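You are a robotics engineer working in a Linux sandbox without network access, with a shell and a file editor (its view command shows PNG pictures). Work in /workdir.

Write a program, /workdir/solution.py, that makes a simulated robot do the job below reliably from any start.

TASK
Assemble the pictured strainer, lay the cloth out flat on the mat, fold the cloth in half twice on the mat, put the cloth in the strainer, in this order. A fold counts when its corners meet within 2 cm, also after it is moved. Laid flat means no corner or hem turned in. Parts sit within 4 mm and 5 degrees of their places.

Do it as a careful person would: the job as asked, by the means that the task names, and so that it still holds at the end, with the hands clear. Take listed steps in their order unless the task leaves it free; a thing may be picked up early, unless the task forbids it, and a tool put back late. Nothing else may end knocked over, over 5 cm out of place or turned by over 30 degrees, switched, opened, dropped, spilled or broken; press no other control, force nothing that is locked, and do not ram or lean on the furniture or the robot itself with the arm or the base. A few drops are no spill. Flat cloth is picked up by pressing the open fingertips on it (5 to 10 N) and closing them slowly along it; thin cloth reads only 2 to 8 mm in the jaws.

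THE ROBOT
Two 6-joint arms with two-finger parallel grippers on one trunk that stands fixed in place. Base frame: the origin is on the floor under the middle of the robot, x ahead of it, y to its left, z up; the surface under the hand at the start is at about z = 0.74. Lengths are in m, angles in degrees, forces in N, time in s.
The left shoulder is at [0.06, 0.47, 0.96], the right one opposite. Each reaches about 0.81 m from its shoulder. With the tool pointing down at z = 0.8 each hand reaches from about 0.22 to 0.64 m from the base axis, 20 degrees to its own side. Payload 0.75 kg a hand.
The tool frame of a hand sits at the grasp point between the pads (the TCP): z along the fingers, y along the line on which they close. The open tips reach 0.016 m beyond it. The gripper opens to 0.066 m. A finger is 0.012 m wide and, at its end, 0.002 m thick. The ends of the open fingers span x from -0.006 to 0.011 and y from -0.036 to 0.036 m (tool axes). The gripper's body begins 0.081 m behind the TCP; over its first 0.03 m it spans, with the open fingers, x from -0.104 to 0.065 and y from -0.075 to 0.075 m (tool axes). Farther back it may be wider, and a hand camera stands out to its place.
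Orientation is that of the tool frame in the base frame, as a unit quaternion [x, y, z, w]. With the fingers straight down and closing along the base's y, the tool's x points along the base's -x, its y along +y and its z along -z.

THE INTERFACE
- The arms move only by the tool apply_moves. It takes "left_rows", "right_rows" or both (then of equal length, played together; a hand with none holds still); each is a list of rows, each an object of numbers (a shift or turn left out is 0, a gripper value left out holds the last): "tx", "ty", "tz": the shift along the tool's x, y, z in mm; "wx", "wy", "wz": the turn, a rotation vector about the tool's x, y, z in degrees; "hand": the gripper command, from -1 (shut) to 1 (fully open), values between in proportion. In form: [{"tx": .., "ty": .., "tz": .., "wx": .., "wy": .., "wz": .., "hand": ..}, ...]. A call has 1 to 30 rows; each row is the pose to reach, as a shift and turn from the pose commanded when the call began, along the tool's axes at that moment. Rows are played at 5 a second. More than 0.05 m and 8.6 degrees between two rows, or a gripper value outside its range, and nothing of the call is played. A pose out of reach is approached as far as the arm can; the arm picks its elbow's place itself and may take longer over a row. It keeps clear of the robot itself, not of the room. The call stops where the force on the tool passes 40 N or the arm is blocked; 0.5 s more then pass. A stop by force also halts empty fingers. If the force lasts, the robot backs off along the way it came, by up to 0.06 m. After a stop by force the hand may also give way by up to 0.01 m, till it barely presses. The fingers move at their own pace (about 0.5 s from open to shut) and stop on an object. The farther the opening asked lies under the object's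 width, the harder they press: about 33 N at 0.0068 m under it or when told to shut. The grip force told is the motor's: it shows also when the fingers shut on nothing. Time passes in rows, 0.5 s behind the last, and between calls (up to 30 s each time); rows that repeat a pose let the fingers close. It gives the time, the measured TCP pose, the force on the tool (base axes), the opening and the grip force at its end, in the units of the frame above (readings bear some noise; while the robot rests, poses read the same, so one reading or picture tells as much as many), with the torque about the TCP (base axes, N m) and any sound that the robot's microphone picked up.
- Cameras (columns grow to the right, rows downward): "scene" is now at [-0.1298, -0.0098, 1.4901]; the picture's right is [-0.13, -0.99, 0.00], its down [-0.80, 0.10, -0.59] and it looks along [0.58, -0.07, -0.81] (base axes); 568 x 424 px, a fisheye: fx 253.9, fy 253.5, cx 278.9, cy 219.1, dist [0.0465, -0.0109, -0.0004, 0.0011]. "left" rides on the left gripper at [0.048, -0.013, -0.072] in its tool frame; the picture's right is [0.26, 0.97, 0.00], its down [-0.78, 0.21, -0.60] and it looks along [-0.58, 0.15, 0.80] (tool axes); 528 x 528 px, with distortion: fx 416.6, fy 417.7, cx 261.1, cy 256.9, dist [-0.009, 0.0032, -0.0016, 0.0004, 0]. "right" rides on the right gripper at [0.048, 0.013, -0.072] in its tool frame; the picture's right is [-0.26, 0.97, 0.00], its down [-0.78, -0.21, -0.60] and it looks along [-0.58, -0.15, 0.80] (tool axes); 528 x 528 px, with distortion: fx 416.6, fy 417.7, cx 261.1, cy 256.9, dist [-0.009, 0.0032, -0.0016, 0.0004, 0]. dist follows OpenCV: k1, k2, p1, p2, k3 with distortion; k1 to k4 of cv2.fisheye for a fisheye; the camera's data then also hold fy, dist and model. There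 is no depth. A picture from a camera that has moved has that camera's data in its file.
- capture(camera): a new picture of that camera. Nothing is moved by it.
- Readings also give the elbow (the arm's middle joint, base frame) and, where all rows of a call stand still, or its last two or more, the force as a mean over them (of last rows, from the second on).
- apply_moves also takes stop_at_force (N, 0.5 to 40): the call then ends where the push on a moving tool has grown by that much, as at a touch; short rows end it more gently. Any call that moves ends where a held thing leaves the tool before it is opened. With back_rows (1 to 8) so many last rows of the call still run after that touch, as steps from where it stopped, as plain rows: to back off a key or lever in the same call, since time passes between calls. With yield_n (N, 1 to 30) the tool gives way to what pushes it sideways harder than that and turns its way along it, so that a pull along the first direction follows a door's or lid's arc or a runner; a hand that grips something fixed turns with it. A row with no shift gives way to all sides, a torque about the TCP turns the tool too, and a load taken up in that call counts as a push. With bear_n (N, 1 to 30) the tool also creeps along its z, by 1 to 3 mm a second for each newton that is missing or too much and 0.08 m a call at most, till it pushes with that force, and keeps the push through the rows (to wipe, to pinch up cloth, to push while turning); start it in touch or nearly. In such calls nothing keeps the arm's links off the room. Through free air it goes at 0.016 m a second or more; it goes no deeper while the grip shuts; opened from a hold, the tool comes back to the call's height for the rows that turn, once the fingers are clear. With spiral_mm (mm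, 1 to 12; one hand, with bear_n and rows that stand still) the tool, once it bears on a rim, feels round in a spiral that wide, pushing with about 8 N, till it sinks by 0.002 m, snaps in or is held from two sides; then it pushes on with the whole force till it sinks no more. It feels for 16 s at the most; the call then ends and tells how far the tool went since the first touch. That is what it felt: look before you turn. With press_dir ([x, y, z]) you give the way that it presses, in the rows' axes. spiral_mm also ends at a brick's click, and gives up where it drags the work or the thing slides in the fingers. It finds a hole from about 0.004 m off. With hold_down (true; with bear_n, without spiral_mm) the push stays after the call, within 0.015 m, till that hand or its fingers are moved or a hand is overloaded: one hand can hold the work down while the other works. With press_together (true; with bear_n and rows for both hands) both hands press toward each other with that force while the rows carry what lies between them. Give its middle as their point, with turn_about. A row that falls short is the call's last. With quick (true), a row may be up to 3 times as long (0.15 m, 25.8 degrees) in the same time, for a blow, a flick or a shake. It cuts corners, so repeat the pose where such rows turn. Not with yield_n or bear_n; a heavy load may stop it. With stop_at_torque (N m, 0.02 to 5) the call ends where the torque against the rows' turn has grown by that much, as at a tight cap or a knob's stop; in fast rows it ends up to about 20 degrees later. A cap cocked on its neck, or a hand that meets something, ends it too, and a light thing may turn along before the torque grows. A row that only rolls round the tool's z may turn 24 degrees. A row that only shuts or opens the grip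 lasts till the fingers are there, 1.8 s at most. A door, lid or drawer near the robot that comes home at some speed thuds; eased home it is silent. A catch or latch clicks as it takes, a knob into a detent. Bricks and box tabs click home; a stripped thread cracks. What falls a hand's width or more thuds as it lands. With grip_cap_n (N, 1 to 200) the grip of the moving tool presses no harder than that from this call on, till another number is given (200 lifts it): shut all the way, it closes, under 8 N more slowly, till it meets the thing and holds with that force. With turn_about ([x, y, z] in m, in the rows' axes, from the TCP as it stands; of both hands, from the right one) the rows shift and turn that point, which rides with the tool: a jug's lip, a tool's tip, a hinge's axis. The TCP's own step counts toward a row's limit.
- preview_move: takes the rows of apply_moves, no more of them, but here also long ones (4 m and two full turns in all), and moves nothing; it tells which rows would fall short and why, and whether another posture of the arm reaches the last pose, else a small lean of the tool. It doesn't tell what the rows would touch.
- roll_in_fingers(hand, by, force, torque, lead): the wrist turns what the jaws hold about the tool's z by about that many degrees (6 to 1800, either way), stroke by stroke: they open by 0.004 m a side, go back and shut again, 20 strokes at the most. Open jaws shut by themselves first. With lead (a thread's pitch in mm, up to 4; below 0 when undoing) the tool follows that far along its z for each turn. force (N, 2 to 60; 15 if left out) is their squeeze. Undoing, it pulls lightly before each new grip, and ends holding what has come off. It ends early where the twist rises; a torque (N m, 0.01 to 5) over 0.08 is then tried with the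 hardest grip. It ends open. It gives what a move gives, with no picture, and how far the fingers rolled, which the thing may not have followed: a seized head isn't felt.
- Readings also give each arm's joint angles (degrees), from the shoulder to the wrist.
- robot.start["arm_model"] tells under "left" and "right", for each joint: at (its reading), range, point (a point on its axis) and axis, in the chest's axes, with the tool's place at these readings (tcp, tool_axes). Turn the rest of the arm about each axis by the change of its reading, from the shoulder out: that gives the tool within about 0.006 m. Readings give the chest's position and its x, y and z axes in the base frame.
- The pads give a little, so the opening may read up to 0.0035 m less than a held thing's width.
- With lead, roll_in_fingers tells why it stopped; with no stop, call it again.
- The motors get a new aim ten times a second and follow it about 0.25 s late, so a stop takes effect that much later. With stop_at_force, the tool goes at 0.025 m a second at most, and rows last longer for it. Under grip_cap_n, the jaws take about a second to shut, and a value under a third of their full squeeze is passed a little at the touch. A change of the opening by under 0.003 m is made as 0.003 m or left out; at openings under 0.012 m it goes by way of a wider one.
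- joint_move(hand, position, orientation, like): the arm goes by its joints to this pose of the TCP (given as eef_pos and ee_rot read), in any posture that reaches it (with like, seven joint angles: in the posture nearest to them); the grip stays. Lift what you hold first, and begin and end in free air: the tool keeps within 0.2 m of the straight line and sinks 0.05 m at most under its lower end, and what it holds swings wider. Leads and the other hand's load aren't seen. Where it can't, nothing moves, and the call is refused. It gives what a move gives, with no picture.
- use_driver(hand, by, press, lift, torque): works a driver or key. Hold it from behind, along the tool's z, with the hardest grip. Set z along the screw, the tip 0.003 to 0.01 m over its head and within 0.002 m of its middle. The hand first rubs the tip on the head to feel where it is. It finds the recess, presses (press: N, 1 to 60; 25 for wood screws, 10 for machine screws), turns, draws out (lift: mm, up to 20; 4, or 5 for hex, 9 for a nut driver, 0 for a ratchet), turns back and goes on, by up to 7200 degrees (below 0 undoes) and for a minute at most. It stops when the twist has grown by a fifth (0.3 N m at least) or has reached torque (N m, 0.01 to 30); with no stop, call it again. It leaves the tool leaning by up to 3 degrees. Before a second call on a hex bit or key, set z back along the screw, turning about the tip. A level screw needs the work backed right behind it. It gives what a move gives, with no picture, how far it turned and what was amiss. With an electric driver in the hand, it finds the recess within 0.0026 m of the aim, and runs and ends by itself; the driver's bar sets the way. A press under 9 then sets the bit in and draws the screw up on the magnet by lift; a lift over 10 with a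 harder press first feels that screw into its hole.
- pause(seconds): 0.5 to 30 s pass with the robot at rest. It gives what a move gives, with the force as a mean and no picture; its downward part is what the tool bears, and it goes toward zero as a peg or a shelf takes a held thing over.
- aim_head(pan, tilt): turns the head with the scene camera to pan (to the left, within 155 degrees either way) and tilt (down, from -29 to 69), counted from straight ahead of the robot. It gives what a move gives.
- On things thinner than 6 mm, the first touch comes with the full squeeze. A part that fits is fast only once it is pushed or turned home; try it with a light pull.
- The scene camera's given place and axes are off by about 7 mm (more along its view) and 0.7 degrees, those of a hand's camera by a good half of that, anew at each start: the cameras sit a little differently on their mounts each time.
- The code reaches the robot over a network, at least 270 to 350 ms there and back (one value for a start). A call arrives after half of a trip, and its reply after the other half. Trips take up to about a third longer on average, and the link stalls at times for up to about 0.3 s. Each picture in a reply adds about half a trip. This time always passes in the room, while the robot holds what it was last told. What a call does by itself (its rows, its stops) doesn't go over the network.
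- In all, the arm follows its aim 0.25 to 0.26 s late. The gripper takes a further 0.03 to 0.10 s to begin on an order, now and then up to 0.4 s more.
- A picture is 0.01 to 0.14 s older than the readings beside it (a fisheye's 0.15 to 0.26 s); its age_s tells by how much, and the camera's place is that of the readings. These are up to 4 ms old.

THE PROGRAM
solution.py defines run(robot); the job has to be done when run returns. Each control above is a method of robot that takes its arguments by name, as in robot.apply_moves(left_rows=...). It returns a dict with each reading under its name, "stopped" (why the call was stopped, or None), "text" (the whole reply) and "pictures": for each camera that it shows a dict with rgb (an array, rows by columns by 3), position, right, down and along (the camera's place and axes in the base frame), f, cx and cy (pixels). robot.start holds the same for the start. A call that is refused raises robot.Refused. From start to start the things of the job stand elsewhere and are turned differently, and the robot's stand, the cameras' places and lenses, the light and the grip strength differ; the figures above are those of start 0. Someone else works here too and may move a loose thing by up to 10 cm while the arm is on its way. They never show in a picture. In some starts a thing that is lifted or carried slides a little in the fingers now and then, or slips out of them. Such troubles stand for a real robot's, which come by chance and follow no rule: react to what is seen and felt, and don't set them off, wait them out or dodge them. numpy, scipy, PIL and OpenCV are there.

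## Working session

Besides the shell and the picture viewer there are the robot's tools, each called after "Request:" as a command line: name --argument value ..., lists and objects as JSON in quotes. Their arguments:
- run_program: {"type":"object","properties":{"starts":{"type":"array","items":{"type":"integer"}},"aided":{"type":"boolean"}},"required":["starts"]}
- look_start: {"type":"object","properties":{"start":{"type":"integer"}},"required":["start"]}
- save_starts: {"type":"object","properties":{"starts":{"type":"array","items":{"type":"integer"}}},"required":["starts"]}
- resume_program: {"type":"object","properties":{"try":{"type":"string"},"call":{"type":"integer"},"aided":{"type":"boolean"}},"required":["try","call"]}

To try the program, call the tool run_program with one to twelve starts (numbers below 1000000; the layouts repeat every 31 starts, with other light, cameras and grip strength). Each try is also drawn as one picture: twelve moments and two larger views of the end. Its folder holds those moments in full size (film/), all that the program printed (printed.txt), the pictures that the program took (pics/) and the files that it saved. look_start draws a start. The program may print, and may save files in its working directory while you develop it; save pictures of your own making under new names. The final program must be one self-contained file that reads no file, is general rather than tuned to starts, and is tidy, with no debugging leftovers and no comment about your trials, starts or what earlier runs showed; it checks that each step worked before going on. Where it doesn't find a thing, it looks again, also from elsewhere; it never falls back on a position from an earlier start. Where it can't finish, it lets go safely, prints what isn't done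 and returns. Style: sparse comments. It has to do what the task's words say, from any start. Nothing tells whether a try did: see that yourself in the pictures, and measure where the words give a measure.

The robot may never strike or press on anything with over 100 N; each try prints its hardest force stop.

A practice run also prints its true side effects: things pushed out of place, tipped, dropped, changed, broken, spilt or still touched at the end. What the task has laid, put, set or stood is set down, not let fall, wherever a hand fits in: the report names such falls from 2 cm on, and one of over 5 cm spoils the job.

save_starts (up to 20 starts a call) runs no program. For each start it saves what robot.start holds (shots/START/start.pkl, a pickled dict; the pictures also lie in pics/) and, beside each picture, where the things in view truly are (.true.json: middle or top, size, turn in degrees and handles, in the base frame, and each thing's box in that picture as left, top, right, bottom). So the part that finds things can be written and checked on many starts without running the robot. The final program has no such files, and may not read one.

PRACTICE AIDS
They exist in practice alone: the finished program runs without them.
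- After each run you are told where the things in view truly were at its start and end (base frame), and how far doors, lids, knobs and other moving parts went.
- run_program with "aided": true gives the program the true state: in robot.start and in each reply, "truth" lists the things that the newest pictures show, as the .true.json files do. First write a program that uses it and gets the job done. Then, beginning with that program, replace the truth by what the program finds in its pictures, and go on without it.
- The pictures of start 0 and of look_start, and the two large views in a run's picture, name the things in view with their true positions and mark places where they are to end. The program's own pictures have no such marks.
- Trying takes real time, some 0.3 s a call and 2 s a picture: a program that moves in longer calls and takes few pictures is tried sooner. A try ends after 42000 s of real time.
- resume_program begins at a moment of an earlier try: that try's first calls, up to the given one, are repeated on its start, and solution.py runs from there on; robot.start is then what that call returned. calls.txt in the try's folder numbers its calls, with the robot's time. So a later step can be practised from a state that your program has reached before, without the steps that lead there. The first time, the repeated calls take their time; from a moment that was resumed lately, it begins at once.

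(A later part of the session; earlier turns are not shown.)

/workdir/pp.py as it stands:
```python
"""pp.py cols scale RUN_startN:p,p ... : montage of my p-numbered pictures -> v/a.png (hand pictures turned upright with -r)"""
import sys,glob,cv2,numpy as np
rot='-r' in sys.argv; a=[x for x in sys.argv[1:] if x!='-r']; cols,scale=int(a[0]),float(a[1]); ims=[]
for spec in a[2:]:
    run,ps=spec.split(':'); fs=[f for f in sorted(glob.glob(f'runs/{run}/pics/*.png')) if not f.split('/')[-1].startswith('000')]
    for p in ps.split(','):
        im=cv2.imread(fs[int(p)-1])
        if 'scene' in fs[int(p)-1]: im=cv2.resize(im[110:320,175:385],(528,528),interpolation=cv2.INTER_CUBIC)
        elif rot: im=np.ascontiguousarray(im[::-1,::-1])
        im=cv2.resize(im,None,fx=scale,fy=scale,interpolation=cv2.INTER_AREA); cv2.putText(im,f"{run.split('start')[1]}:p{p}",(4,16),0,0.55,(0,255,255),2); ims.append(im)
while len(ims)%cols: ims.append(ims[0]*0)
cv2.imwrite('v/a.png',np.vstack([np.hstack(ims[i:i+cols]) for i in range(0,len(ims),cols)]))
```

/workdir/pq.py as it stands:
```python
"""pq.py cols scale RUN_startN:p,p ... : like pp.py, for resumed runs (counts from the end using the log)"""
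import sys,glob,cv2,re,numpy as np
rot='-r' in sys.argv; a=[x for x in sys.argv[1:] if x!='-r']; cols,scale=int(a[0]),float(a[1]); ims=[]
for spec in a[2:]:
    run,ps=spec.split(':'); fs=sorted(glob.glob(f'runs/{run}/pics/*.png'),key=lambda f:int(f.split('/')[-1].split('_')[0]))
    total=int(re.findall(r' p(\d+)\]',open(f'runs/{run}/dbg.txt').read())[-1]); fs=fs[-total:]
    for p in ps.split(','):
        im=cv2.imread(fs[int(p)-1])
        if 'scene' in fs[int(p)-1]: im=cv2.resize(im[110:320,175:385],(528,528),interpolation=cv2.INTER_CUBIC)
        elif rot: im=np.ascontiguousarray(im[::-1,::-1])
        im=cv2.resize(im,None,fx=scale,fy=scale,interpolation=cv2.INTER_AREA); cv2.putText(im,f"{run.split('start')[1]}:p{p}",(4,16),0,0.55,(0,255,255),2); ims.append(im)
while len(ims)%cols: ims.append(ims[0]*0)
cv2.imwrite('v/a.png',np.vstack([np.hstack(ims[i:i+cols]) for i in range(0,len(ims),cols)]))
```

```bash
cd /workdir && cat src/70_cloth.py
```

```text
# ---------------------------------------------------------------- handling the cloth

PRESS = 6.0
EMPTY = 0.0007
FIRM = 0.0014
STROKE = 0.036
LEANS = np.array([np.zeros(3)] + [toward(way) * size for size in range(4, 62, 4) for way in range(0, 360, 30)])
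# The open fingertips close along a heading and meet at the spot, while the hand slides that way by so much.
# Slack is how far the heading may be changed; another try is made so much farther along it.
Pinch = collections.namedtuple('Pinch', 'spot closing opening slide slack creep press', defaults=(0, 0, 0, PRESS))
# Letting go: the hands' lean, how far they open, how far they then sweep on, and how far they rise while opening.
Release = collections.namedtuple('Release', 'lean opening sweep lift')
PLAIN, LOW, SWEEP = Release(0, 0.03, 0, 0), Release(0, 0.04, 0, -0.007), Release(30, 0.016, 0.028, 0.005)


def upright(T):
    """A tool's lean, as a rotation vector in degrees, and its orientation without it."""
    lean = unit(np.cross(T[:3, 2], UP)) * np.degrees(np.arccos(min(1, -T[2, 2])))
    return lean, turn(-np.radians(lean)) @ T[:3, :3]


def pairings(options):
    """Choices of one (cost, poses...) for each arm in which the arms keep apart: their costs and first poses, cheapest first."""
    for choice in sorted(itertools.product(*options.values()), key=lambda c: sum(option[0] for option in c)):
        poses = {arm: option[1] for arm, option in zip(options, choice)}
        if len(choice) == 1 or (all(hand_gap(A, B) > 0.011 for A, B in zip(choice[0][1:], choice[1][1:]))
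                                and arm_gap({arm: arm.reach(T, margin=-3) for arm, T in poses.items()}) > 0.008):
            yield sum(option[0] for option in choice), poses


def together(options):
    return next(pairings(options), (np.inf, None))


def part(routes, first, end=None):
    return {arm: route[first:end] for arm, route in routes.items()}


def stage(routes, index):
    return {arm: route[index] for arm, route in routes.items()}


def standing(point, R, opening):
    """The pose in which the lowest edge of the fingertips is as high as the point below their middle."""
    return pose(point + UP * (0.006 * abs(R[2, 0]) + opening / 2 * abs(R[2, 1])) - R[:, 2] * TIP, R)


class Handling:
    """Looking at, pinching, carrying and releasing cloth with one hand or both."""

    def __init__(self, rig, mat, sieve):
        self.rig, self.mat = rig, mat
        self.middle = mat[:3, 3]
        self.note_strainer(sieve)

    def note_strainer(self, sieve):
        dish = sieve @ inverse(SIEVE_SEAT)
        self.sieve = sieve
        self.obstacles = [(DISH, dish), (SIEVE, sieve)] + [(RAIL, dish @ seat) for seat in RAIL_SEATS]

    def ground(self, p):
        if square_distance(self.sieve, p) < 0.101:
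            return self.sieve[2, 3] + MESH_HEIGHT
        return MAT_TOP if square_distance(self.mat, p) < MAT_HALF else TABLE

    def crowding(self, T):
        """A cost for a hand close to the strainer, the table or what stands behind the mat; infinite if too close."""
        body = apply(T, HAND.points)
        low = body[body[:, 2] < 0.85]
        room = body[body[:, 0] > 0.22, 2].min(initial=1) - MAT_TOP + 0.005
        if len(low):
            room = min([room] + [shape.distance(S, low) for shape, S in self.obstacles])
        behind = body[body[:, 1] < self.middle[1] + 0.3] - self.middle
        beyond = (behind[:, 0] - MAT_HALF - 0.15 * behind[:, 2]).max(initial=0)
        return np.inf if room < 0.003 else 100 * (max(0, 0.012 - room) + beyond)

    # ------------------------------------------------------------ looking

    def viewpoints(self, arm, centre, radius, yaws):
        """Costs and poses from which the hand camera sees a circle on the table, steeply and whole."""
        marks = centre + np.array([toward(way) * radius * size for way in range(0, 360, 30) for size in (0.6, 1)])
        found = []
        for yaw, lean, row in itertools.product(yaws, range(-18, 31, 6), (-0.2, -0.1, 0)):
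            T = arm.viewpoint(centre, tool_down(yaw, lean), 0.12 + 1.7 * radius, row)
            if T[2, 3] > SAFE_HEIGHT + 0.05 and arm.reach(T, margin=4) is not None:
                own = apply(inverse(T @ arm.mount), marks)
                seen = View.sample(~arm.fingers, own[:, :2] / own[:, 2:] * arm.lens[0] + arm.lens[1])
                found.append((lean / 20 + 10 * (1 - seen.mean()) + self.crowding(T), T))
        return sorted(found, key=lambda option: option[0])[:20]

    def look(self, centre, radius=0.19):
        """Two pictures of the cloth's place: one from each free hand, or both from the hand that gets there."""
        centre = at(centre, self.ground(centre))
        options = {arm: self.viewpoints(arm, centre, radius, arm.bearing(centre) * np.array([1, 0.6, 0.2]))
                   for arm in self.rig.arms if arm not in self.rig.holding}
        options = {arm: found for arm, found in options.items() if found}
        if len(options) == 2 and abs(centre[1]) < 0.2 and together(options)[1]:
            self.rig.go(together(options)[1])
            return Sight([self.rig.look(arm) for arm in options], centre, self.mat)
        views = []
        for arm in sorted(options, key=lambda arm: options[arm][0][0] - arm.side * centre[1] * 10)[:1]:
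            turned = [] if self.rig.holding else -arm.side * np.array([55, 43])
            for found in (options[arm], self.viewpoints(arm, centre, radius, turned)):
                for _, T in found[:1]:
                    self.rig.go({arm: T})
                    views.append(self.rig.look(arm))
        if not views:
            raise Failed('no hand camera gets to see the cloth')
        return Sight(views, centre, self.mat)

    def find(self, guess=None, radius=0.19):
        """A sight of the whole cloth."""
        def places():
            if guess is not None:
                yield guess
            self.rig.park()
            yield from cloth_places(self.rig.look())
            yield from (self.middle + [dx, dy, 0] for dx, dy in ((0.08, 0.33), (0, 0), (-0.05, -0.325), (0, 0.55)))

        for place in places():
            with contextlib.suppress(Failed):
                sight = self.look(place, radius)
                if sight.found and not sight.whole:
                    sight = self.look(sight.middle, 0.22)
                if sight.found:
                    return sight
        raise Failed('the cloth was not found')

    # ------------------------------------------------------------ planning

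    def grips(self, arm, pinch, flip):
        """Costs and tool poses for the pinch, with the hand camera on one side of the closing line."""
        found, others = [], [other.tool(other.goal) for other in self.rig.holding]
        for swerve, lean in itertools.product(np.arange(-pinch.slack, pinch.slack + 1, 15), range(-44, 45, 4)):
            closing = pinch.closing + swerve
            end = standing(at(pinch.spot, self.ground(pinch.spot)), tool_down(closing + flip, lean), pinch.opening)
            T = shifted(end, -toward(pinch.closing) * pinch.slide)
            if all(arm.reach(S, margin=2) is not None for S in (T, backed(T, 0.05), end)) and all(hand_gap(T, S) > 0.015 for S in others):
                cost = abs(swerve) / 15 + abs(lean) / 20 + abs(wrap(closing + flip - arm.bearing(pinch.spot))) / 120 + self.crowding(T)
                found += [(cost, T, end)] * bool(cost < np.inf and self.crowding(end) < np.inf)
        return found

    def holds(self, arm, point, before, swing, lean):
        """Costs and poses with the fingertips at point that follow the pose before, turned by swing and leaned as wanted."""
        leaned, R = upright(before)
        roll = arm.reach(before, margin=-3)[5]
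        twists = (0, 9, -9) if abs(roll) > 2.6 else (0,)
        costs = norm(LEANS - lean) / 10 + (norm(LEANS - leaned) / 12) ** 2
        for i, twist in itertools.product(np.argsort(costs), twists):
            S = turn(np.radians(LEANS[i])) @ spin(swing + twist) @ R
            T = pose(point - S[:, 2] * TIP, S)
            joints = arm.reach(T, margin=2)
            if joints is not None and abs(joints[5] - roll) < 2.8 and self.crowding(T) < 2:
                yield costs[i] + abs(twist) / 10, T, nudged(before, difference(T, before) / 2)

    def plan(self, poses, routes, turns=None, lean=0):
        """Cost and routes of poses that take the fingertips through the points, turning them about the vertical by so many degrees."""
        begin = {arm: arm.reach(T, margin=-3) for arm, T in poses.items()}
        if any(q is None for q in begin.values()):
            return np.inf, None
        total, legs = 0, []
        for i in range(len(next(iter(routes.values())))):
            for count in (1, 20, 90):
                cost, leg = together({arm: list(itertools.islice(self.holds(
                    arm, np.array(routes[arm][i], float), T, np.diff(turns[arm], prepend=0)[i] if turns else 0, lean), count))
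                    for arm, T in poses.items()})
                if leg:
                    break
            else:
                dbg('no leg', i, [routes[arm][i] for arm in routes]) if os.environ.get('LEGS') else None  # DBG
                return np.inf, None
            total, poses, legs = total + cost, leg, legs + [leg]
        planned = {arm: [leg[arm] for leg in legs] for arm in poses}
        try:
            self.rig.lines(planned, 0.03, begin)
        except Failed:
            return np.inf, None
        return total / len(legs), planned

    def choose(self, pinches, routes=None, turns=None):
        """The cost and the poses of the best way to make the pinches and then follow the routes."""
        options = {(arm, flip): self.grips(arm, pinch, flip) for arm, pinch in pinches.items() for flip in (90, -90)}
        best = np.inf, None
        for flips in itertools.product((90, -90), repeat=len(pinches)):
            for cost, poses in itertools.islice(pairings({arm: options[arm, flip] for arm, flip in zip(pinches, flips)}), 0, 12, 4):
                if cost < best[0] and self.way_up(poses):
                    cost += self.plan(poses, routes, turns)[0] if routes else 0
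                    best = min(best, (cost, poses), key=lambda b: b[0])
                    if cost < np.inf:
                        break
        return best

    # ------------------------------------------------------------ touching

    def way_up(self, poses, sweep=np.zeros(3)):
        """Routes that take the hands from these poses, after a level sweep, up to a safe height."""
        routes = {}
        for arm, T in poses.items():
            p, back = tips(T) + sweep, at(-T[:3, 2], 0)
            routes[arm] = [p, p + back * 0.02 + UP * 0.035, at(p + back * 0.06, max(SAFE_HEIGHT, p[2] + 0.06))][0 if sweep.any() else 1:]
        return self.plan(poses, routes)[1]

    def come_down(self, poses, ends, openings):
        """Bring the hands from above, the way they would leave the poses, to the ends; a hand that has no part makes room."""
        rig, above = self.rig, self.way_up(poses)
        if not above:
            raise Failed('the hands do not get down to the cloth')
        if len(poses) + len(rig.holding) == 1:
            rig.park(rig.other(*poses))
        rig.go(stage(above, -1), openings)
        return rig.follow({arm: [above[arm][0], T] for arm, T in ends.items()}, 0.025)

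    def pinch(self, pinches, poses, least=FIRM, tries=3, most=FULL_OPEN):
        """Come down on the cloth and pinch it; a hand that gets too little tries again, wider. True if every hand holds some.

        A hand that reads more than most has caught several layers: it tries again, narrower.
        """
        rig, arms = self.rig, list(poses)
        self.come_down(poses, {arm: backed(T, 0.016) for arm, T in poses.items()}, {arm: pinches[arm].opening for arm in arms})
        rig.holding += arms
        for left in reversed(range(tries)):
            if rig.stopped or not self.gather(pinches, poses):
                return False
            if max(arm.width for arm in arms) > most:
                wider, most = -0.012, FULL_OPEN
            else:
                wider, arms = 0.012, [arm for arm in arms if arm.width < least]
            if not arms or not left:
                break
            pinches = {arm: pinches[arm]._replace(spot=pinches[arm].spot + toward(pinches[arm].closing) * pinches[arm].creep,
                                                  opening=min(pinches[arm].opening + wider, FULL_OPEN)) for arm in arms}
            poses = {arm: shifted(poses[arm], toward(pinches[arm].closing) * pinches[arm].creep) for arm in arms}
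            rig.follow({arm: [shifted(arm.tool(arm.goal), UP * 0.004)] for arm in arms}, widths=dict.fromkeys(arms, 0.02))
            rig.follow({arm: [backed(T, 0.016)] for arm, T in poses.items()}, 0.008, widths={arm: pinches[arm].opening for arm in arms})
        return self.has_cloth()

    def smooth(self, strokes, height):
        """Stroke outward over a corner with each shut hand, at that height, press it down and draw it on by the stroke's slide."""
        rig, begin = self.rig, self.choose({arm: stroke._replace(slide=stroke.slide + STROKE) for arm, stroke in strokes.items()})[1]
        if not begin:
            raise Failed('the hands do not reach the cloth\'s corners')
        poses = {arm: shifted(T, toward(strokes[arm].closing) * STROKE) for arm, T in begin.items()}
        done = self.come_down(begin, {arm: shifted(T, UP * (height + 0.008)) for arm, T in begin.items()}, 0.0)
        rig.settle(list(poses), 0.002, 1, 2)
        done = done and rig.follow({arm: [shifted(T, UP * height) for T in (begin[arm], poses[arm])] for arm in poses}, 0.007) and self.gather(strokes, poses)
        self.withdraw(list(poses))
        return done

    def smooth_singly(self, stroke, height):
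        arm = min(self.rig.arms, key=lambda arm: self.choose({arm: stroke._replace(slide=STROKE)})[0])
        return self.smooth({arm: stroke}, height)

    def drag(self, routes, opening):
        """Press the fingertips on the cloth at the first poses and draw it through the others, making up for the arms' lag."""
        rig, arms, begin = self.rig, list(routes), stage(routes, 0)
        done = self.come_down(begin, {arm: shifted(T, UP * 0.016) for arm, T in begin.items()}, opening)
        rig.settle(arms, 0.002, 1, 2)
        lead = dict.fromkeys(arms, np.zeros(3))
        for i in [*range(len(routes[arms[0]])), -1]:
            poses = stage(routes, i)
            done = done and rig.follow({arm: [shifted(T, lead[arm])] for arm, T in poses.items()}, 0.008, forces=dict.fromkeys(arms, -4.5 * UP))
            lead = {arm: np.clip(lead[arm] + 0.5 * at(tips(T) - tips(arm.tool()), 0), -0.015, 0.015) for arm, T in poses.items()}
            dbg('drawn', i, [(mm(tips(arm.tool()) - tips(T)).tolist(), last_force(arm)) for arm, T in poses.items()]); dbg_layers('D', self)  # DBG
        rig.follow({arm: [shifted(arm.tool(), UP * z) for z in (0.002, 0.02)] for arm in arms}, 0.01)
        self.withdraw(arms)
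        return done

    def draw(self, spots, middles, swings):
        """Draw the cloth with a shut hand on each spot, so that its middle passes through the points, turned by the swings."""
        pinches = {arm: Pinch(spot, heading(spot - middles[0]), 0, slack=90) for arm, spot in spots.items()}
        points = {arm: [at(p + spin(s) @ (spot - middles[0]), MAT_TOP + 0.008) for p, s in zip(middles[1:], swings[1:])] for arm, spot in spots.items()}
        turns = dict.fromkeys(spots, swings[1:])
        poses = self.choose(pinches, points, turns)[1]
        if not poses:
            raise Failed('the hands do not reach across the cloth')
        routes = self.plan(poses, points, turns)[1]
        dbg('draw', [[int(norm(upright(T)[0])) for T in [poses[arm]] + route] for arm, route in routes.items()])  # DBG
        return self.drag({arm: [standing(at(tips(T), MAT_TOP + 0.002), T[:3, :3], 0.004) for T in [poses[arm]] + route] for arm, route in routes.items()}, 0.0)

    def gather(self, pinches, poses):
        """Press the open fingertips down and close them slowly."""
        rig, arms = self.rig, list(poses)
        rig.settle(arms, 0.002, 1, 2)
        if not rig.follow({arm: [shifted(T, -UP * 0.001)] for arm, T in poses.items()}, 0.006):
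            return False
        rig.play({arm: [arm.goal] * 2 for arm in arms}, None, {arm: np.outer([0.5, 1], -pinches[arm].press * UP) for arm in arms})
        dbg('pressed', [(arm.name, mm(difference(arm.tool(), T)), last_force(arm), np.round(T[:3, 0], 1), int(norm(upright(T)[0]))) for arm, T in poses.items()])  # DBG
        shares = np.linspace(0, 1, 6)[1:]
        slides = {arm: toward(pinches[arm].closing) * pinches[arm].slide for arm in arms}
        routes = {arm: [shifted(T, slides[arm] * s) for s in shares] for arm, T in poses.items()}
        forces = {arm: 50 * slides[arm] - pinches[arm].press * UP for arm in arms}
        widths = {arm: pinch.opening * (1 - shares) for arm, pinch in pinches.items()}
        done = rig.play(rig.lines(routes, 0.05), widths, forces)
        if not done and 'left the tool' in rig.stopped:
            # A first wrinkle that slips from between the fingers ends the call early.
            done = rig.follow(part(routes, -1), widths={arm: widths[arm][-1] for arm in arms}, forces=forces)
        dbg('pinched', [(arm.name, arm.width, mm(difference(arm.tool(), routes[arm][-1]))[:3]) for arm in arms], [round(pinches[arm].opening * 1000) for arm in arms])  # DBG
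        return done

    def has_cloth(self):
        return not self.rig.stopped and all(arm.width > EMPTY for arm in self.rig.holding)

    def held_at(self):
        return {arm: tips(arm.tool(arm.goal)) for arm in self.rig.holding}

    def carry(self, routes, turns=None, step=0.025, lean=0):
        """Take the fingertips through the routes. True if the cloth is still held at the end."""
        planned = self.plan({arm: arm.tool(arm.goal) for arm in routes}, routes, turns, lean)[1]
        if not planned:
            raise Failed('the hands do not reach the cloth\'s place')
        self.rig.follow(planned, step)
        return self.has_cloth()

    def release(self, style=PLAIN, way=np.zeros(3), keep=()):
        """Open while the hands move along way, which unrolls the pinched hem, and rise. The arms in keep hold on."""
        rig = self.rig
        poses, rig.holding = {arm: arm.tool(arm.goal) for arm in rig.holding if arm not in keep}, list(keep)
        way = way * (style.sweep > 0)
        ends = self.plan(poses, {arm: [tips(T) + way * style.opening / 2 + UP * style.lift] for arm, T in poses.items()})[1]
        paths = rig.lines({arm: [nudged(T, difference(ends[arm][0] if ends else T, T) * s) for s in (1 / 3, 2 / 3, 1)] for arm, T in poses.items()}, 0.05)
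        rig.play(paths, {arm: np.linspace(0, style.opening, len(path) + 1)[1:] for arm, path in paths.items()})
        self.withdraw(list(poses), way * style.sweep)

    def withdraw(self, arms, sweep=np.zeros(3)):
        poses = {arm: arm.tool(arm.goal) for arm in arms}
        straight = {arm: [shifted(T, UP * 0.1)] for arm, T in poses.items()}
        self.rig.follow(self.way_up(poses, sweep) or self.way_up(poses) or straight, 0.018)

    def put_down(self):
        """Lower whatever the hands still hold, and let go."""
        points = self.held_at()
        with contextlib.suppress(Failed):
            if any(p[2] > self.ground(p) + 0.034 for p in points.values()):
                low = {arm: np.clip(at(p, 0), self.middle + [-0.12, -0.12, 0.02], self.middle + [0.1, 0.35, 0.02]) for arm, p in points.items()}
                high = {arm: max(p[2], self.ground(p) + 0.07) for arm, p in points.items()}
                self.carry({arm: [at(p, high[arm]), at(low[arm], high[arm]), low[arm]] for arm, p in points.items()})
        self.release()

    def attempt(self, step, *arguments):
        """Run a step; what it leaves in the hands is put down. True if it came to its end."""
        done = False
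        dbg_time(); dbg('STEP', step.__name__)  # DBG
        with contextlib.suppress(*self.rig.troubles):
            step = dbg_trouble(step)  # DBG
            done = step(*arguments)
        if self.rig.holding:
            self.put_down()
        dbg('DONE', step.__name__, done, dbg_widths(self))  # DBG
        return done
```

```bash
cd /workdir && cat src/60_cloth_vision.py
```

```text
# ---------------------------------------------------------------- seeing the cloth

SIDE = 0.27
TABLE_EDGE = 0.236
STRIPE = 0.035
Corner = collections.namedtuple('Corner', 'place inward angle doubt index')


def stripes(view):
    return ramp(view.red, 0.2, 0.5) * ramp(view.blue, -0.36, -0.26) * ~view.dark


def paleness(view):
    glare = ramp(blur(np.float32(view.raw[..., 0]), 1), 238, 248)
    return ramp(view.blue, -0.34, -0.25) * np.maximum(ramp(view.red, -0.07, -0.01) * ramp(view.blue, 0.03, -0.02), glare) * ~view.dark


def linen(view):
    """How much each pixel looks like the cloth. Paper is told from it by being a little bluer."""
    pale = paleness(view)
    plain = (pale > 0.9) & (view.red < 0.1)
    striped = plain & (blur(stripes(view), 3) > 0.02)
    if striped.sum() < 30:
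        return pale
    bluer = view.blue - np.median(view.blue[striped]) - 0.03 * ramp(np.float32(view.raw[..., 1]), 232, 250)
    paper = plain & (blur((bluer - 0.036) * plain, 2.5) > 0)
    paper = cv2.morphologyEx(np.uint8(paper), cv2.MORPH_OPEN, disc(2))
    count, labels, stats, _ = cv2.connectedComponentsWithStats(paper)
    sheets = np.isin(labels, np.flatnonzero(stats[:, cv2.CC_STAT_AREA] > 500)) & (paper > 0)
    return pale * (1 - cv2.dilate(np.uint8(sheets), disc(3)))


def bright(view):
    """Which pixels are about as bright as the cloth: that tells it from the grey floor and the sieve's mesh."""
    light, near = view.light + view.red, blur(stripes(view) * linen(view), 3) > 0.1
    return light > np.percentile(light[near], 60) - 0.5 if near.any() else ~view.dark


def cloth_places(view):
    """Where the scene camera shows bright, faintly striped patches on the table, the likeliest first."""
    plan = Plan([0.51, 0, TABLE + 0.015], 0.28, 0.67, 0.003)
    pale, red, light, seen = plan.map(view, linen(view), view.red, view.light)
    patch = cv2.morphologyEx(np.uint8((pale > 0.5) & (light > np.median(light[seen]) + 0.1)), cv2.MORPH_OPEN, disc(3))
    count, labels, _, middles = cv2.connectedComponentsWithStats(patch)
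    lines = ramp(red - cv2.morphologyEx(red, cv2.MORPH_OPEN, disc(3)), 0.03, 0.1) * cv2.erode(patch, disc(2))
    weights = np.bincount(labels.ravel(), lines.ravel(), count)
    return [plan.place(middles[i, ::-1]) for i in np.argsort(-weights)[:2] if weights[i] > 3]


def line_through(points):
    """A point on the line that fits the points, and its direction."""
    line = cv2.fitLine(np.float32(points[:, :2] * 1000), cv2.DIST_HUBER, 2, 0.01, 0.001).ravel().astype(float)
    return at(line[2:] / 1000, points[0, 2]), at(line[:2], 0)


def crossing(a, b):
    return a[0] + a[1] * np.linalg.lstsq(np.c_[a[1], -b[1]], b[0] - a[0], rcond=None)[0][0]


class Sight:
    """The cloth's footprint as the views show it."""

    def __init__(self, views, centre, mat, half=0.3, step=0.001):
        self.views = views  # DBG
        for view in views:
            hands = cv2.morphologyEx(np.uint8(view.dark), cv2.MORPH_OPEN, disc(6))
            view.hidden = view.hidden | (cv2.dilate(hands, disc(8)) > 0)
        self.plan = plan = Plan(centre + UP * 0.001, half, half, step)
        in_sieve = centre[2] > MAT_TOP + 0.01
        on_table = (plan.points[..., 0] > TABLE_EDGE + 0.008) & ~in_sieve
        likeness = np.where(in_sieve | (square_distance(mat, plan.points) < MAT_HALF - 0.003), hull(plan, views, paleness), hull(plan, views, linen))
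        likeness = likeness * np.maximum(hull(plan, views, bright), on_table)
        mask = cv2.morphologyEx(np.uint8(blur(likeness, 1) > 0.5), cv2.MORPH_OPEN, disc((0.004 if in_sieve else 0.002) / step))
        mask = cv2.morphologyEx(mask, cv2.MORPH_CLOSE, disc(0.003 / step))
        self.maps = [plan.map(view, stripes(view), view.light) for view in views]
        self.red, seen = np.max([(red * seen, seen) for red, _, seen in self.maps], 0)
        count, labels = cv2.connectedComponents(mask)
        weights = np.bincount(labels.ravel(), self.red.ravel() * mask.ravel(), count)
        mask = np.uint8((labels == np.argmax(weights)) & (mask > 0))
        contours = cv2.findContours(mask, cv2.RETR_EXTERNAL, cv2.CHAIN_APPROX_NONE)[0]
        self.mask = cv2.drawContours(mask, contours, -1, 1, -1) > 0
        self.outline = plan.place(contours[0][:, 0, ::-1]) if contours else np.zeros((0, 3))
        self.points = plan.points[self.mask]
        self.area = self.mask.sum() * (step / SIDE) ** 2
        self.found = self.area > 0.06 and weights.max() * step ** 2 > 5e-5
        self.middle = (self.points.min(0) + self.points.max(0)) / 2 if self.found else centre
        self.seen = cv2.erode(np.uint8(seen), disc(3), borderValue=0)
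        self.seen_by_all = cv2.erode(np.uint8(np.min([seen for _, _, seen in self.maps] or [seen], 0)), disc(3))
        self.whole = self.found and plan.read(self.seen, self.outline).mean() > 0.995
        dbg_sight(self)  # DBG

    def inward(self, p, radius=0.03):
        near = self.points[norm(self.points[:, :2] - p[:2]) < radius]
        return unit(at(near.mean(0) - p, 0))

    def gap(self, p):
        return norm(self.outline[:, :2] - p[:2]).min()

    def walk(self, start, steps):
        return self.outline[(start + np.asarray(steps)) % len(self.outline)]

    def shading(self, p):
        """How unevenly the cloth round p is lit: little where it lies flat."""
        near = (norm(self.plan.points[..., :2] - p[:2]) < 0.022) & (cv2.erode(np.uint8(self.mask), disc(1)) > 0)
        samples = [light[near & seen & (red < 0.05)] for red, light, seen in self.maps]
        return np.mean([sample.std() for sample in samples if len(sample) > 40] or [0.1])

    def unlike_corner(self, place, inward):
        """How poorly the stripes near place match those of the cloth's corners, which have one beside either hem."""
        along = np.arange(0.006, 0.034, 0.002)[:, None]
        misfits = []
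        for u, v in itertools.permutations([spin(45) @ inward, spin(-45) @ inward]):
            stripe = max(self.plan.read(self.red, place + u * along + v * (gap + slope * (along - 0.006))).mean()
                         - abs(gap - STRIPE) / 0.04 - 0.7 * abs(slope)
                         for gap in STRIPE + np.linspace(-0.01, 0.01, 11) for slope in np.linspace(-0.3, 0.3, 7))
            margin = self.plan.read(self.red, place + u * along + v * np.arange(0.003, 0.022, 0.002)[:, None, None]).mean()
            misfits.append(1.8 * (1 - max(stripe, 0)) + 15 * min(margin, 0.1))
        return min(misfits)

    def corners(self):
        """The convex corners of the outline, those most like a corner of flat cloth first."""
        out, reach = self.outline, 22
        back, ahead = unit(np.roll(out, reach, 0) - out), unit(np.roll(out, -reach, 0) - out)
        sharpness = np.where(self.plan.read(self.mask, out + unit(back + ahead) * 0.006) > 0.5, (back * ahead).sum(1), -1)
        found = []
        for i in np.flatnonzero((sharpness >= maximum_filter1d(sharpness, 2 * reach, mode='wrap')) & (sharpness > -0.7)):
            legs = [self.walk(i, way * np.arange(6, 34)) for way in (1, -1)]
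            lines = [line_through(leg) for leg in legs]
            ways = [way * np.sign(way @ (leg[-1] - leg[0])) for (_, way), leg in zip(lines, legs)]
            angle, place = np.degrees(np.arccos(np.clip(ways[0] @ ways[1], -1, 1))), crossing(*lines)
            blunt, inward = min(self.gap(place), 0.015), unit(ways[0] + ways[1])
            place = place if blunt < 0.005 else out[i]
            doubt = (max(angle - 90, 0) / 29 + blunt / 0.03 + min(self.shading(out[i]), 0.1) / 0.042 + self.unlike_corner(place, inward)
                     + 3 * (self.plan.read(self.seen, place[None])[0] < 0.5))
            found.append(Corner(place, inward, angle, doubt, i))
        return sorted(found, key=lambda corner: corner.doubt)

    def legs(self, corner):
        """The points up to which the outline runs straight from the corner, both ways."""
        for way in (1, -1):
            walk = self.walk(corner.index, way * np.arange(130))
            bows = [np.abs(np.cross(walk[:n] - corner.place, unit(walk[n] - corner.place))[:, 2]).max() for n in range(20, 130)]
            yield walk[19 + np.argmax(np.r_[bows, 1] > 0.005)]

    def off_hem(self, a, b):
        """How far the outline between two corners is from being a straight edge as long as the cloth's side."""
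        count = wrap(b.index - a.index, len(self.outline))
        edge = self.walk(a.index, np.arange(abs(count) + 1, dtype=int) * int(np.sign(count)))
        bow = np.abs(np.cross(edge - a.place, unit(b.place - a.place))[:, 2]).max()
        return abs(norm(b.place - a.place) - SIDE) + bow

    def pairs(self):
        """Pairs of corners that may be neighbouring corners of the cloth, with their doubts, the likeliest first."""
        found = [(a.doubt + b.doubt + min(self.off_hem(a, b) / 0.02, 2), a, b) for a, b in itertools.combinations(self.corners, 2)
                 if 0.14 < norm(a.place - b.place) < SIDE + 0.025]
        return sorted(found, key=lambda pair: pair[0])

    def fitted(self, box):
        """The crossings of four straight lines along the outline, near the sides of the box."""
        for band in (0.03, 0.012, 0.008):
            lines = []
            for a, b in zip(box, np.roll(box, -1, 0)):
                along, across = ((self.outline - a) @ np.c_[unit(b - a), np.cross(unit(b - a), UP)]).T
                near = self.outline[(np.abs(across) < band) & (np.abs(along - norm(b - a) / 2) < 0.42 * norm(b - a))]
                lines.append(line_through(np.r_[near, [a, b]]))
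            box = np.array([crossing(lines[i - 1], lines[i]) for i in range(4)])
        return box

    def quad(self):
        """The corners of the four-sided figure that fits the outline: near left, near right, far right and far left."""
        box = self.fitted(np.array([at(p, self.plan.z) for p in cv2.boxPoints(cv2.minAreaRect(np.float32(self.outline[:, :2])))]))
        slant = wrap(heading(box[0] + box[1] - box[2] - box[3]) + 12, 90) - 12
        return np.array(sorted(box, key=lambda p: (heading(p - box.mean(0)) - slant - 90) % 360))

    def rectangle(self, trust=1.0):
        """The quad's corners as the outline has them, its sides, and how far the outline strays from it (times trust where a view is blocked)."""
        quad = self.quad()
        ends = list(zip(quad, np.roll(quad, -1, 0)))
        marks = np.concatenate([np.linspace(a, b, 60) for a, b in ends])
        distances = norm(marks[:, None, :2] - self.outline[None, :, :2])
        weights = np.maximum(self.plan.read(self.seen_by_all, np.r_[self.outline, marks]), trust)
        stray = (np.r_[distances.min(0), distances.min(1)] * weights).max()
        places = [corner.place for corner in self.corners]
        corners = np.array([min(places + [p], key=lambda q: norm(q - p) or 0.012) for p in quad])
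        return corners, np.array([norm(b - a) for a, b in ends]), stray
```

```bash
cd /workdir && for s in 074_start256 074_start258 074_start255 074_start261; do echo "== $s"; grep -E "STATE|STEP|FLAT|square\?|SQUARED|AGAIN|\] area" runs/$s/dbg.txt | awk '/STATE|SQUARED/{printf "\n%s %s o%s ", $2, $4, $6} /\] area/{printf "a%s ", $5} /STEP/{printf "%s ", $5} /square\?/{ $1=$2=$3=$4=""; printf "{%s} ", $0} /FLAT|AGAIN/{printf "**%s** ", $4}' | sed 's/  */ /g' | cut -c1-200; echo; done
```

```text
== 074_start256

374s STATE o0.35 a0.3771 open_out a0.6087 a0.4653 a0.5747 
562s STATE o0.47 a0.5366 lay_by_corners 
618s STATE o0.85 a0.9316 lay_by_corners 
668s STATE o0.95 a1.0476 { 1.0476 [275. 276. 273. 279.] 0.0068 [7, 3, 1, 4]} square_up square_up 
721s SQUARED o0.99 { 1.063 [276. 278. 276. 278.] 0.0056 [3, 3, 2, 2]} { 1.063 [276. 278. 276. 278.] 0.0056 [3, 3, 2, 2]} **FLAT** find_strainer fold_once turn_strip corners_meet corners_meet fold_agai
1104s STATE o0.26 a0.2655 open_out 
1134s STATE o0.26 a0.2869 open_out a0.2657 a0.4792 
1249s STATE o0.42 a0.4799 open_out a0.4498 a0.5661 a0.648 
1421s STATE o0.61 a0.6472 open_out a0.5024 a0.4831 a0.099 
1571s STATE o0.29 a0.2827 open_out a0.2815 
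1614s STATE o0.25 a0.2378 open_out a0.3113 a0.2827 a0.303 
1804s STATE o0.35 a0.3745 open_out a0.3834 a0.4212 a0.6547 
1993s STATE o0.42 a0.4592 lay_by_corners 
2037s STATE o0.43 a0.4515 open_out a0.4307 a0.3784 
2190s STATE o0.84 a0.9106 lay_by_corners 
2247s STATE o0.91 a0.9891 lay_by_corners 
2305s STATE o0.92 a0.9953 { 0.9953 [269. 269. 262. 274.] 0.0132 [11, 2, 2, 1]} 

== 074_start258

331s STATE o0.25 a0.2586 open_out a0.5192 a0.329 a0.5674 
482s STATE o0.39 a0.4085 open_out a0.3788 a0.6483 a0.398 
659s STATE o0.32 a0.3878 open_out a0.4617 
744s STATE o0.96 a1.0325 lay_by_corners 
810s STATE o0.97 a1.0309 { 1.0309 [269. 271. 281. 275.] 0.0168 [17, 6, 7, 7]} square_up square_up 
866s SQUARED o0.99 { 1.0626 [276. 274. 279. 280.] 0.0078 [8, 3, 1, 5]} { 1.0626 [276. 274. 279. 280.] 0.0078 [8, 3, 1, 5]} lay_by_corners 
925s STATE o0.89 a0.9516 lay_by_corners 
984s STATE o0.98 a1.0507 { 1.0507 [277. 274. 277. 278.] 0.0116 [8, 2, 11, 1]} square_up square_up 
1034s SQUARED o0.99 { 1.059 [277. 275. 277. 278.] 0.0079 [8, 2, 1, 1]} { 1.059 [277. 275. 277. 278.] 0.0079 [8, 2, 1, 1]} **FLAT** find_strainer fold_once turn_strip corners_meet corners_meet fold_aga
1414s STATE o0.26 a0.2796 open_out 
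1454s STATE o0.25 a0.2752 open_out a0.4879 a0.5717 
1606s STATE o0.85 a0.9091 lay_by_corners 
1653s STATE o0.88 a0.9459 lay_by_corners 
1708s STATE o0.97 a1.0509 { 1.0509 [276. 276. 276. 277.] 0.0095 [3, 2, 2, 1]} square_up square_up 
1764s SQUARED o0.97 { 1.0565 [277. 275. 277. 276.] 0.006 [1, 2, 2, 2]} { 1.0565 [277. 275. 277. 276.] 0.006 [1, 2, 2, 2]} **FLAT** find_strainer fold_once turn_strip corners_meet corners_meet fold_aga

== 074_start255

310s STATE o0.25 a0.2709 open_out a0.398 a0.3918 
441s STATE o0.88 a0.9412 lay_by_corners 
500s STATE o0.97 a1.049 { 1.049 [275. 277. 275. 278.] 0.0082 [3, 2, 5, 4]} square_up square_up 
552s SQUARED o1.0 { 1.078 [274. 282. 281. 279.] 0.0037 [1, 1, 2, 2]} { 1.078 [274. 282. 281. 279.] 0.0037 [1, 1, 2, 2]} **FLAT** find_strainer fold_once turn_strip corners_meet corners_meet fold_again
920s STATE o0.27 a0.2729 open_out 
948s STATE o0.29 a0.3018 open_out a0.5243 a0.5056 a0.5658 
1155s STATE o0.45 a0.5036 open_out a0.412 
1234s STATE o0.8 a0.8724 lay_by_corners 
1280s STATE o0.97 a1.0439 { 1.0439 [277. 282. 267. 269.] 0.0245 [10, 5, 12, 9]} lay_by_corners 
1334s STATE o0.96 a1.0539 { 1.0539 [271. 278. 278. 280.] 0.0126 [2, 3, 3, 8]} square_up square_up 
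1387s SQUARED o0.98 { 1.0655 [271. 280. 280. 278.] 0.0058 [1, 2, 0, 1]} { 1.0655 [271. 280. 280. 278.] 0.0058 [1, 2, 0, 1]} **FLAT** find_strainer fold_once turn_strip corners_meet corners_meet **AGAI
1483s STATE o0.5 a0.5179 open_out a0.4234 
1577s STATE o0.8 a0.8718 lay_by_corners 
1632s STATE o0.97 a1.0182 { 1.0182 [271. 277. 274. 268.] 0.0103 [3, 5, 10, 10]} square_up square_up 
1687s SQUARED o0.98 { 1.0372 [274. 277. 276. 270.] 0.0101 [2, 4, 9, 10]} square_up 
1721s SQUARED o0.98 { 1.0395 [274. 277. 276. 270.] 0.0098 [1, 3, 7, 10]} square_up 
1750s SQUARED o0.98 { 1.0413 [276. 276. 275. 270.] 0.0114 [0, 5, 6, 7]} square_up 
1779s SQUARED o0.99 { 1.0422 [275. 277. 276. 270.] 0.0097 [1, 5, 7, 7]} draw_on_mat 
1805s SQUARED o0.96 { 1.0273 [273. 278. 272. 271.] 0.0116 [1, 4, 9, 12]} { 1.0273 [273. 278. 272. 271.] 0.0116 [1, 4, 9, 12]} lay_by_corners 
1860s STATE o0.97 a1.0314 { 1.0314 [275. 278. 274. 269.] 0.0194 [19, 4, 9, 2]} lay_by_corners 
1917s STATE o0.87 a0.9301 lay_by_corners 
1967s STATE o0.9 a0.953 lay_by_corners 
2022s STATE o0.89 a0.9545 lay_by_corners 
2075s STATE o0.91 a0.9652 lay_by_corners 
2130s STATE o0.9 a0.9656 lay_by_corners 
2198s STATE o0.9 a0.9748 lay_by_corners 
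2244s STATE o0.89 a0.9586 lay_by_corners 
2303s STATE o0.96 a1.0537 { 1.0537 [275. 267. 278. 287.] 0.0106 [4, 3, 1, 10]} 

== 074_start261

791s STATE o0.25 a0.266 open_out a0.395 a0.4708 a0.5602 
1031s STATE o0.59 a0.6406 lay_by_corners 
1105s STATE o0.8 a0.8825 lay_by_corners 
1151s STATE o0.98 a1.0449 { 1.0449 [274. 279. 275. 271.] 0.0052 [3, 1, 4, 3]} square_up square_up 
1206s SQUARED o0.99 { 1.0422 [276. 278. 273. 271.] 0.0044 [2, 1, 1, 2]} { 1.0422 [276. 278. 273. 271.] 0.0044 [2, 1, 1, 2]} **FLAT** find_strainer fold_once turn_strip corners_meet corners_meet **AGAI
1296s STATE o0.51 a0.5307 open_out a0.5073 a0.5706 
1425s STATE o0.81 a0.8809 lay_by_corners 
1482s STATE o0.97 a1.0461 { 1.0461 [272. 278. 277. 275.] 0.0071 [4, 2, 6, 1]} square_up square_up 
1536s SQUARED o0.98 { 1.048 [275. 276. 275. 274.] 0.0051 [2, 1, 1, 0]} { 1.048 [275. 276. 275. 274.] 0.0051 [2, 1, 1, 0]} **FLAT** find_strainer fold_once **AGAIN** 
1577s STATE o0.51 a0.5387 open_out a0.5852 a0.5272 a0.4634 
1789s STATE o0.4 a0.4328 open_out a0.3956 
1877s STATE o0.8 a0.8646 lay_by_corners 
1925s STATE o0.96 a1.0388 { 1.0388 [270. 274. 276. 279.] 0.0082 [5, 4, 1, 2]} square_up square_up 
1978s SQUARED o0.97 { 1.0517 [270. 275. 279. 279.] 0.0055 [2, 4, 1, 1]} { 1.0517 [270. 275. 279. 279.] 0.0055 [2, 4, 1, 1]} **FLAT** find_strainer fold_once **AGAIN** 
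2023s STATE o0.5 a0.522 open_out a0.4305 a0.2823 a0.3031 
2198s STATE o0.38 a0.4373 open_out a0.4919 a0.3853 
2334s STATE o0.89 a0.9605 
```

```bash
cd /workdir && python3 pq.py 4 0.75 074_start261:117,119,120,124,135,137,138,152,154,155 074_start256:72,74,75,78 074_start258:85,87; ls; ls exp* 2>/dev/null | head -50
```

```text
QUEUE
an1.py
an10.py
an100.py
an11.py
an12.py
an13.py
an14.py
an15.py
an16.py
an17.py
an18.py
an19.py
an2.py
an20.py
an21.py
an22.py
an23.py
an24.py
an25.py
an26.py
an27.py
an28.py
an29.py
an3.py
an30.py
an31.py
an32.py
an4.py
an40.py
an41.py
an42.py
an43.py
an44.py
an45.py
an46.py
an47.py
an48.py
an49.py
an5.py
an50.py
an51.py
an52.py
an53.py
an54.py
an55.py
an56.py
an57.py
an58.py
an59.py
an6.py
an60.py
an61.py
an62.py
an63.py
an64.py
an65.py
an66.py
an67.py
an68.py
an7.py
an70.py
an71.py
an72.py
an73.py
an74.py
an75.py
an76.py
an77.py
an78.py
an79.py
an8.py
an80.py
an81.py
an82.py
an83.py
an84.py
an85.py
an86.py
an87.py
an88.py
an89.py
an9.py
an90.py
an91.py
an92.py
an93.py
an94.py
an95.py
an96.py
an97.py
an98.py
an99.py
ba.py
bb.sh
build.py
calls.py
cv1.py
dd.sh
draw
dry.py
dry10.py
dry11.py
dry12.py
dry13.py
dry2.py
dry3.py
dry4.py
dry5.py
dry6.py
dry7.py
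dry8.py
dry9.py
ds.py
ds2.py
ed.py
exp
fit1.py
fit2.py
fl.sh
geo.py
held
kin.py
lg.sh
lint.py
mkset.py
mont.py
passes.pkl
pics
pl.py
pp.py
pq.py
pv.py
replay.py
rr.sh
runs
set
shots
show_truth.py
snap.py
solution.py
sp.py
src
src_v008
src_v009
src_v018
src_v019
src_v020
src_v022
src_v023
src_v024
src_v025
src_v026
src_v033
src_v034
src_v036
src_v037
src_v039
src_v041
src_v043
src_v053
src_v055
src_v056
src_v058
src_v059
src_v060
src_v061
src_v062
src_v065
src_v069
src_v070
src_v073
start0
state
sumr.py
sv.py
t1.py
t10.py
t11.py
t12.py
t2.py
t3.py
t4.py
t5.py
t6.py
t7.py
t8.py
t9.py
t_rails.py
v
x_base.py
zc.py
a1.py
a2.py
arch.py
b1.py
b2.py
b3.py
c1.py
c2.py
common.py
e1.py
e10.py
e11.py
e12.py
e13.py
e2.py
e3.py
e4.py
e5.py
e6.py
e7.py
e8.py
e9.py
edge.py
m1.py
mat.py
mat_032.py
mat_033.py
p1.py
r1.py
r2.py
r3.py
r4.py
spread_fn.py
two.py
zed.py
```

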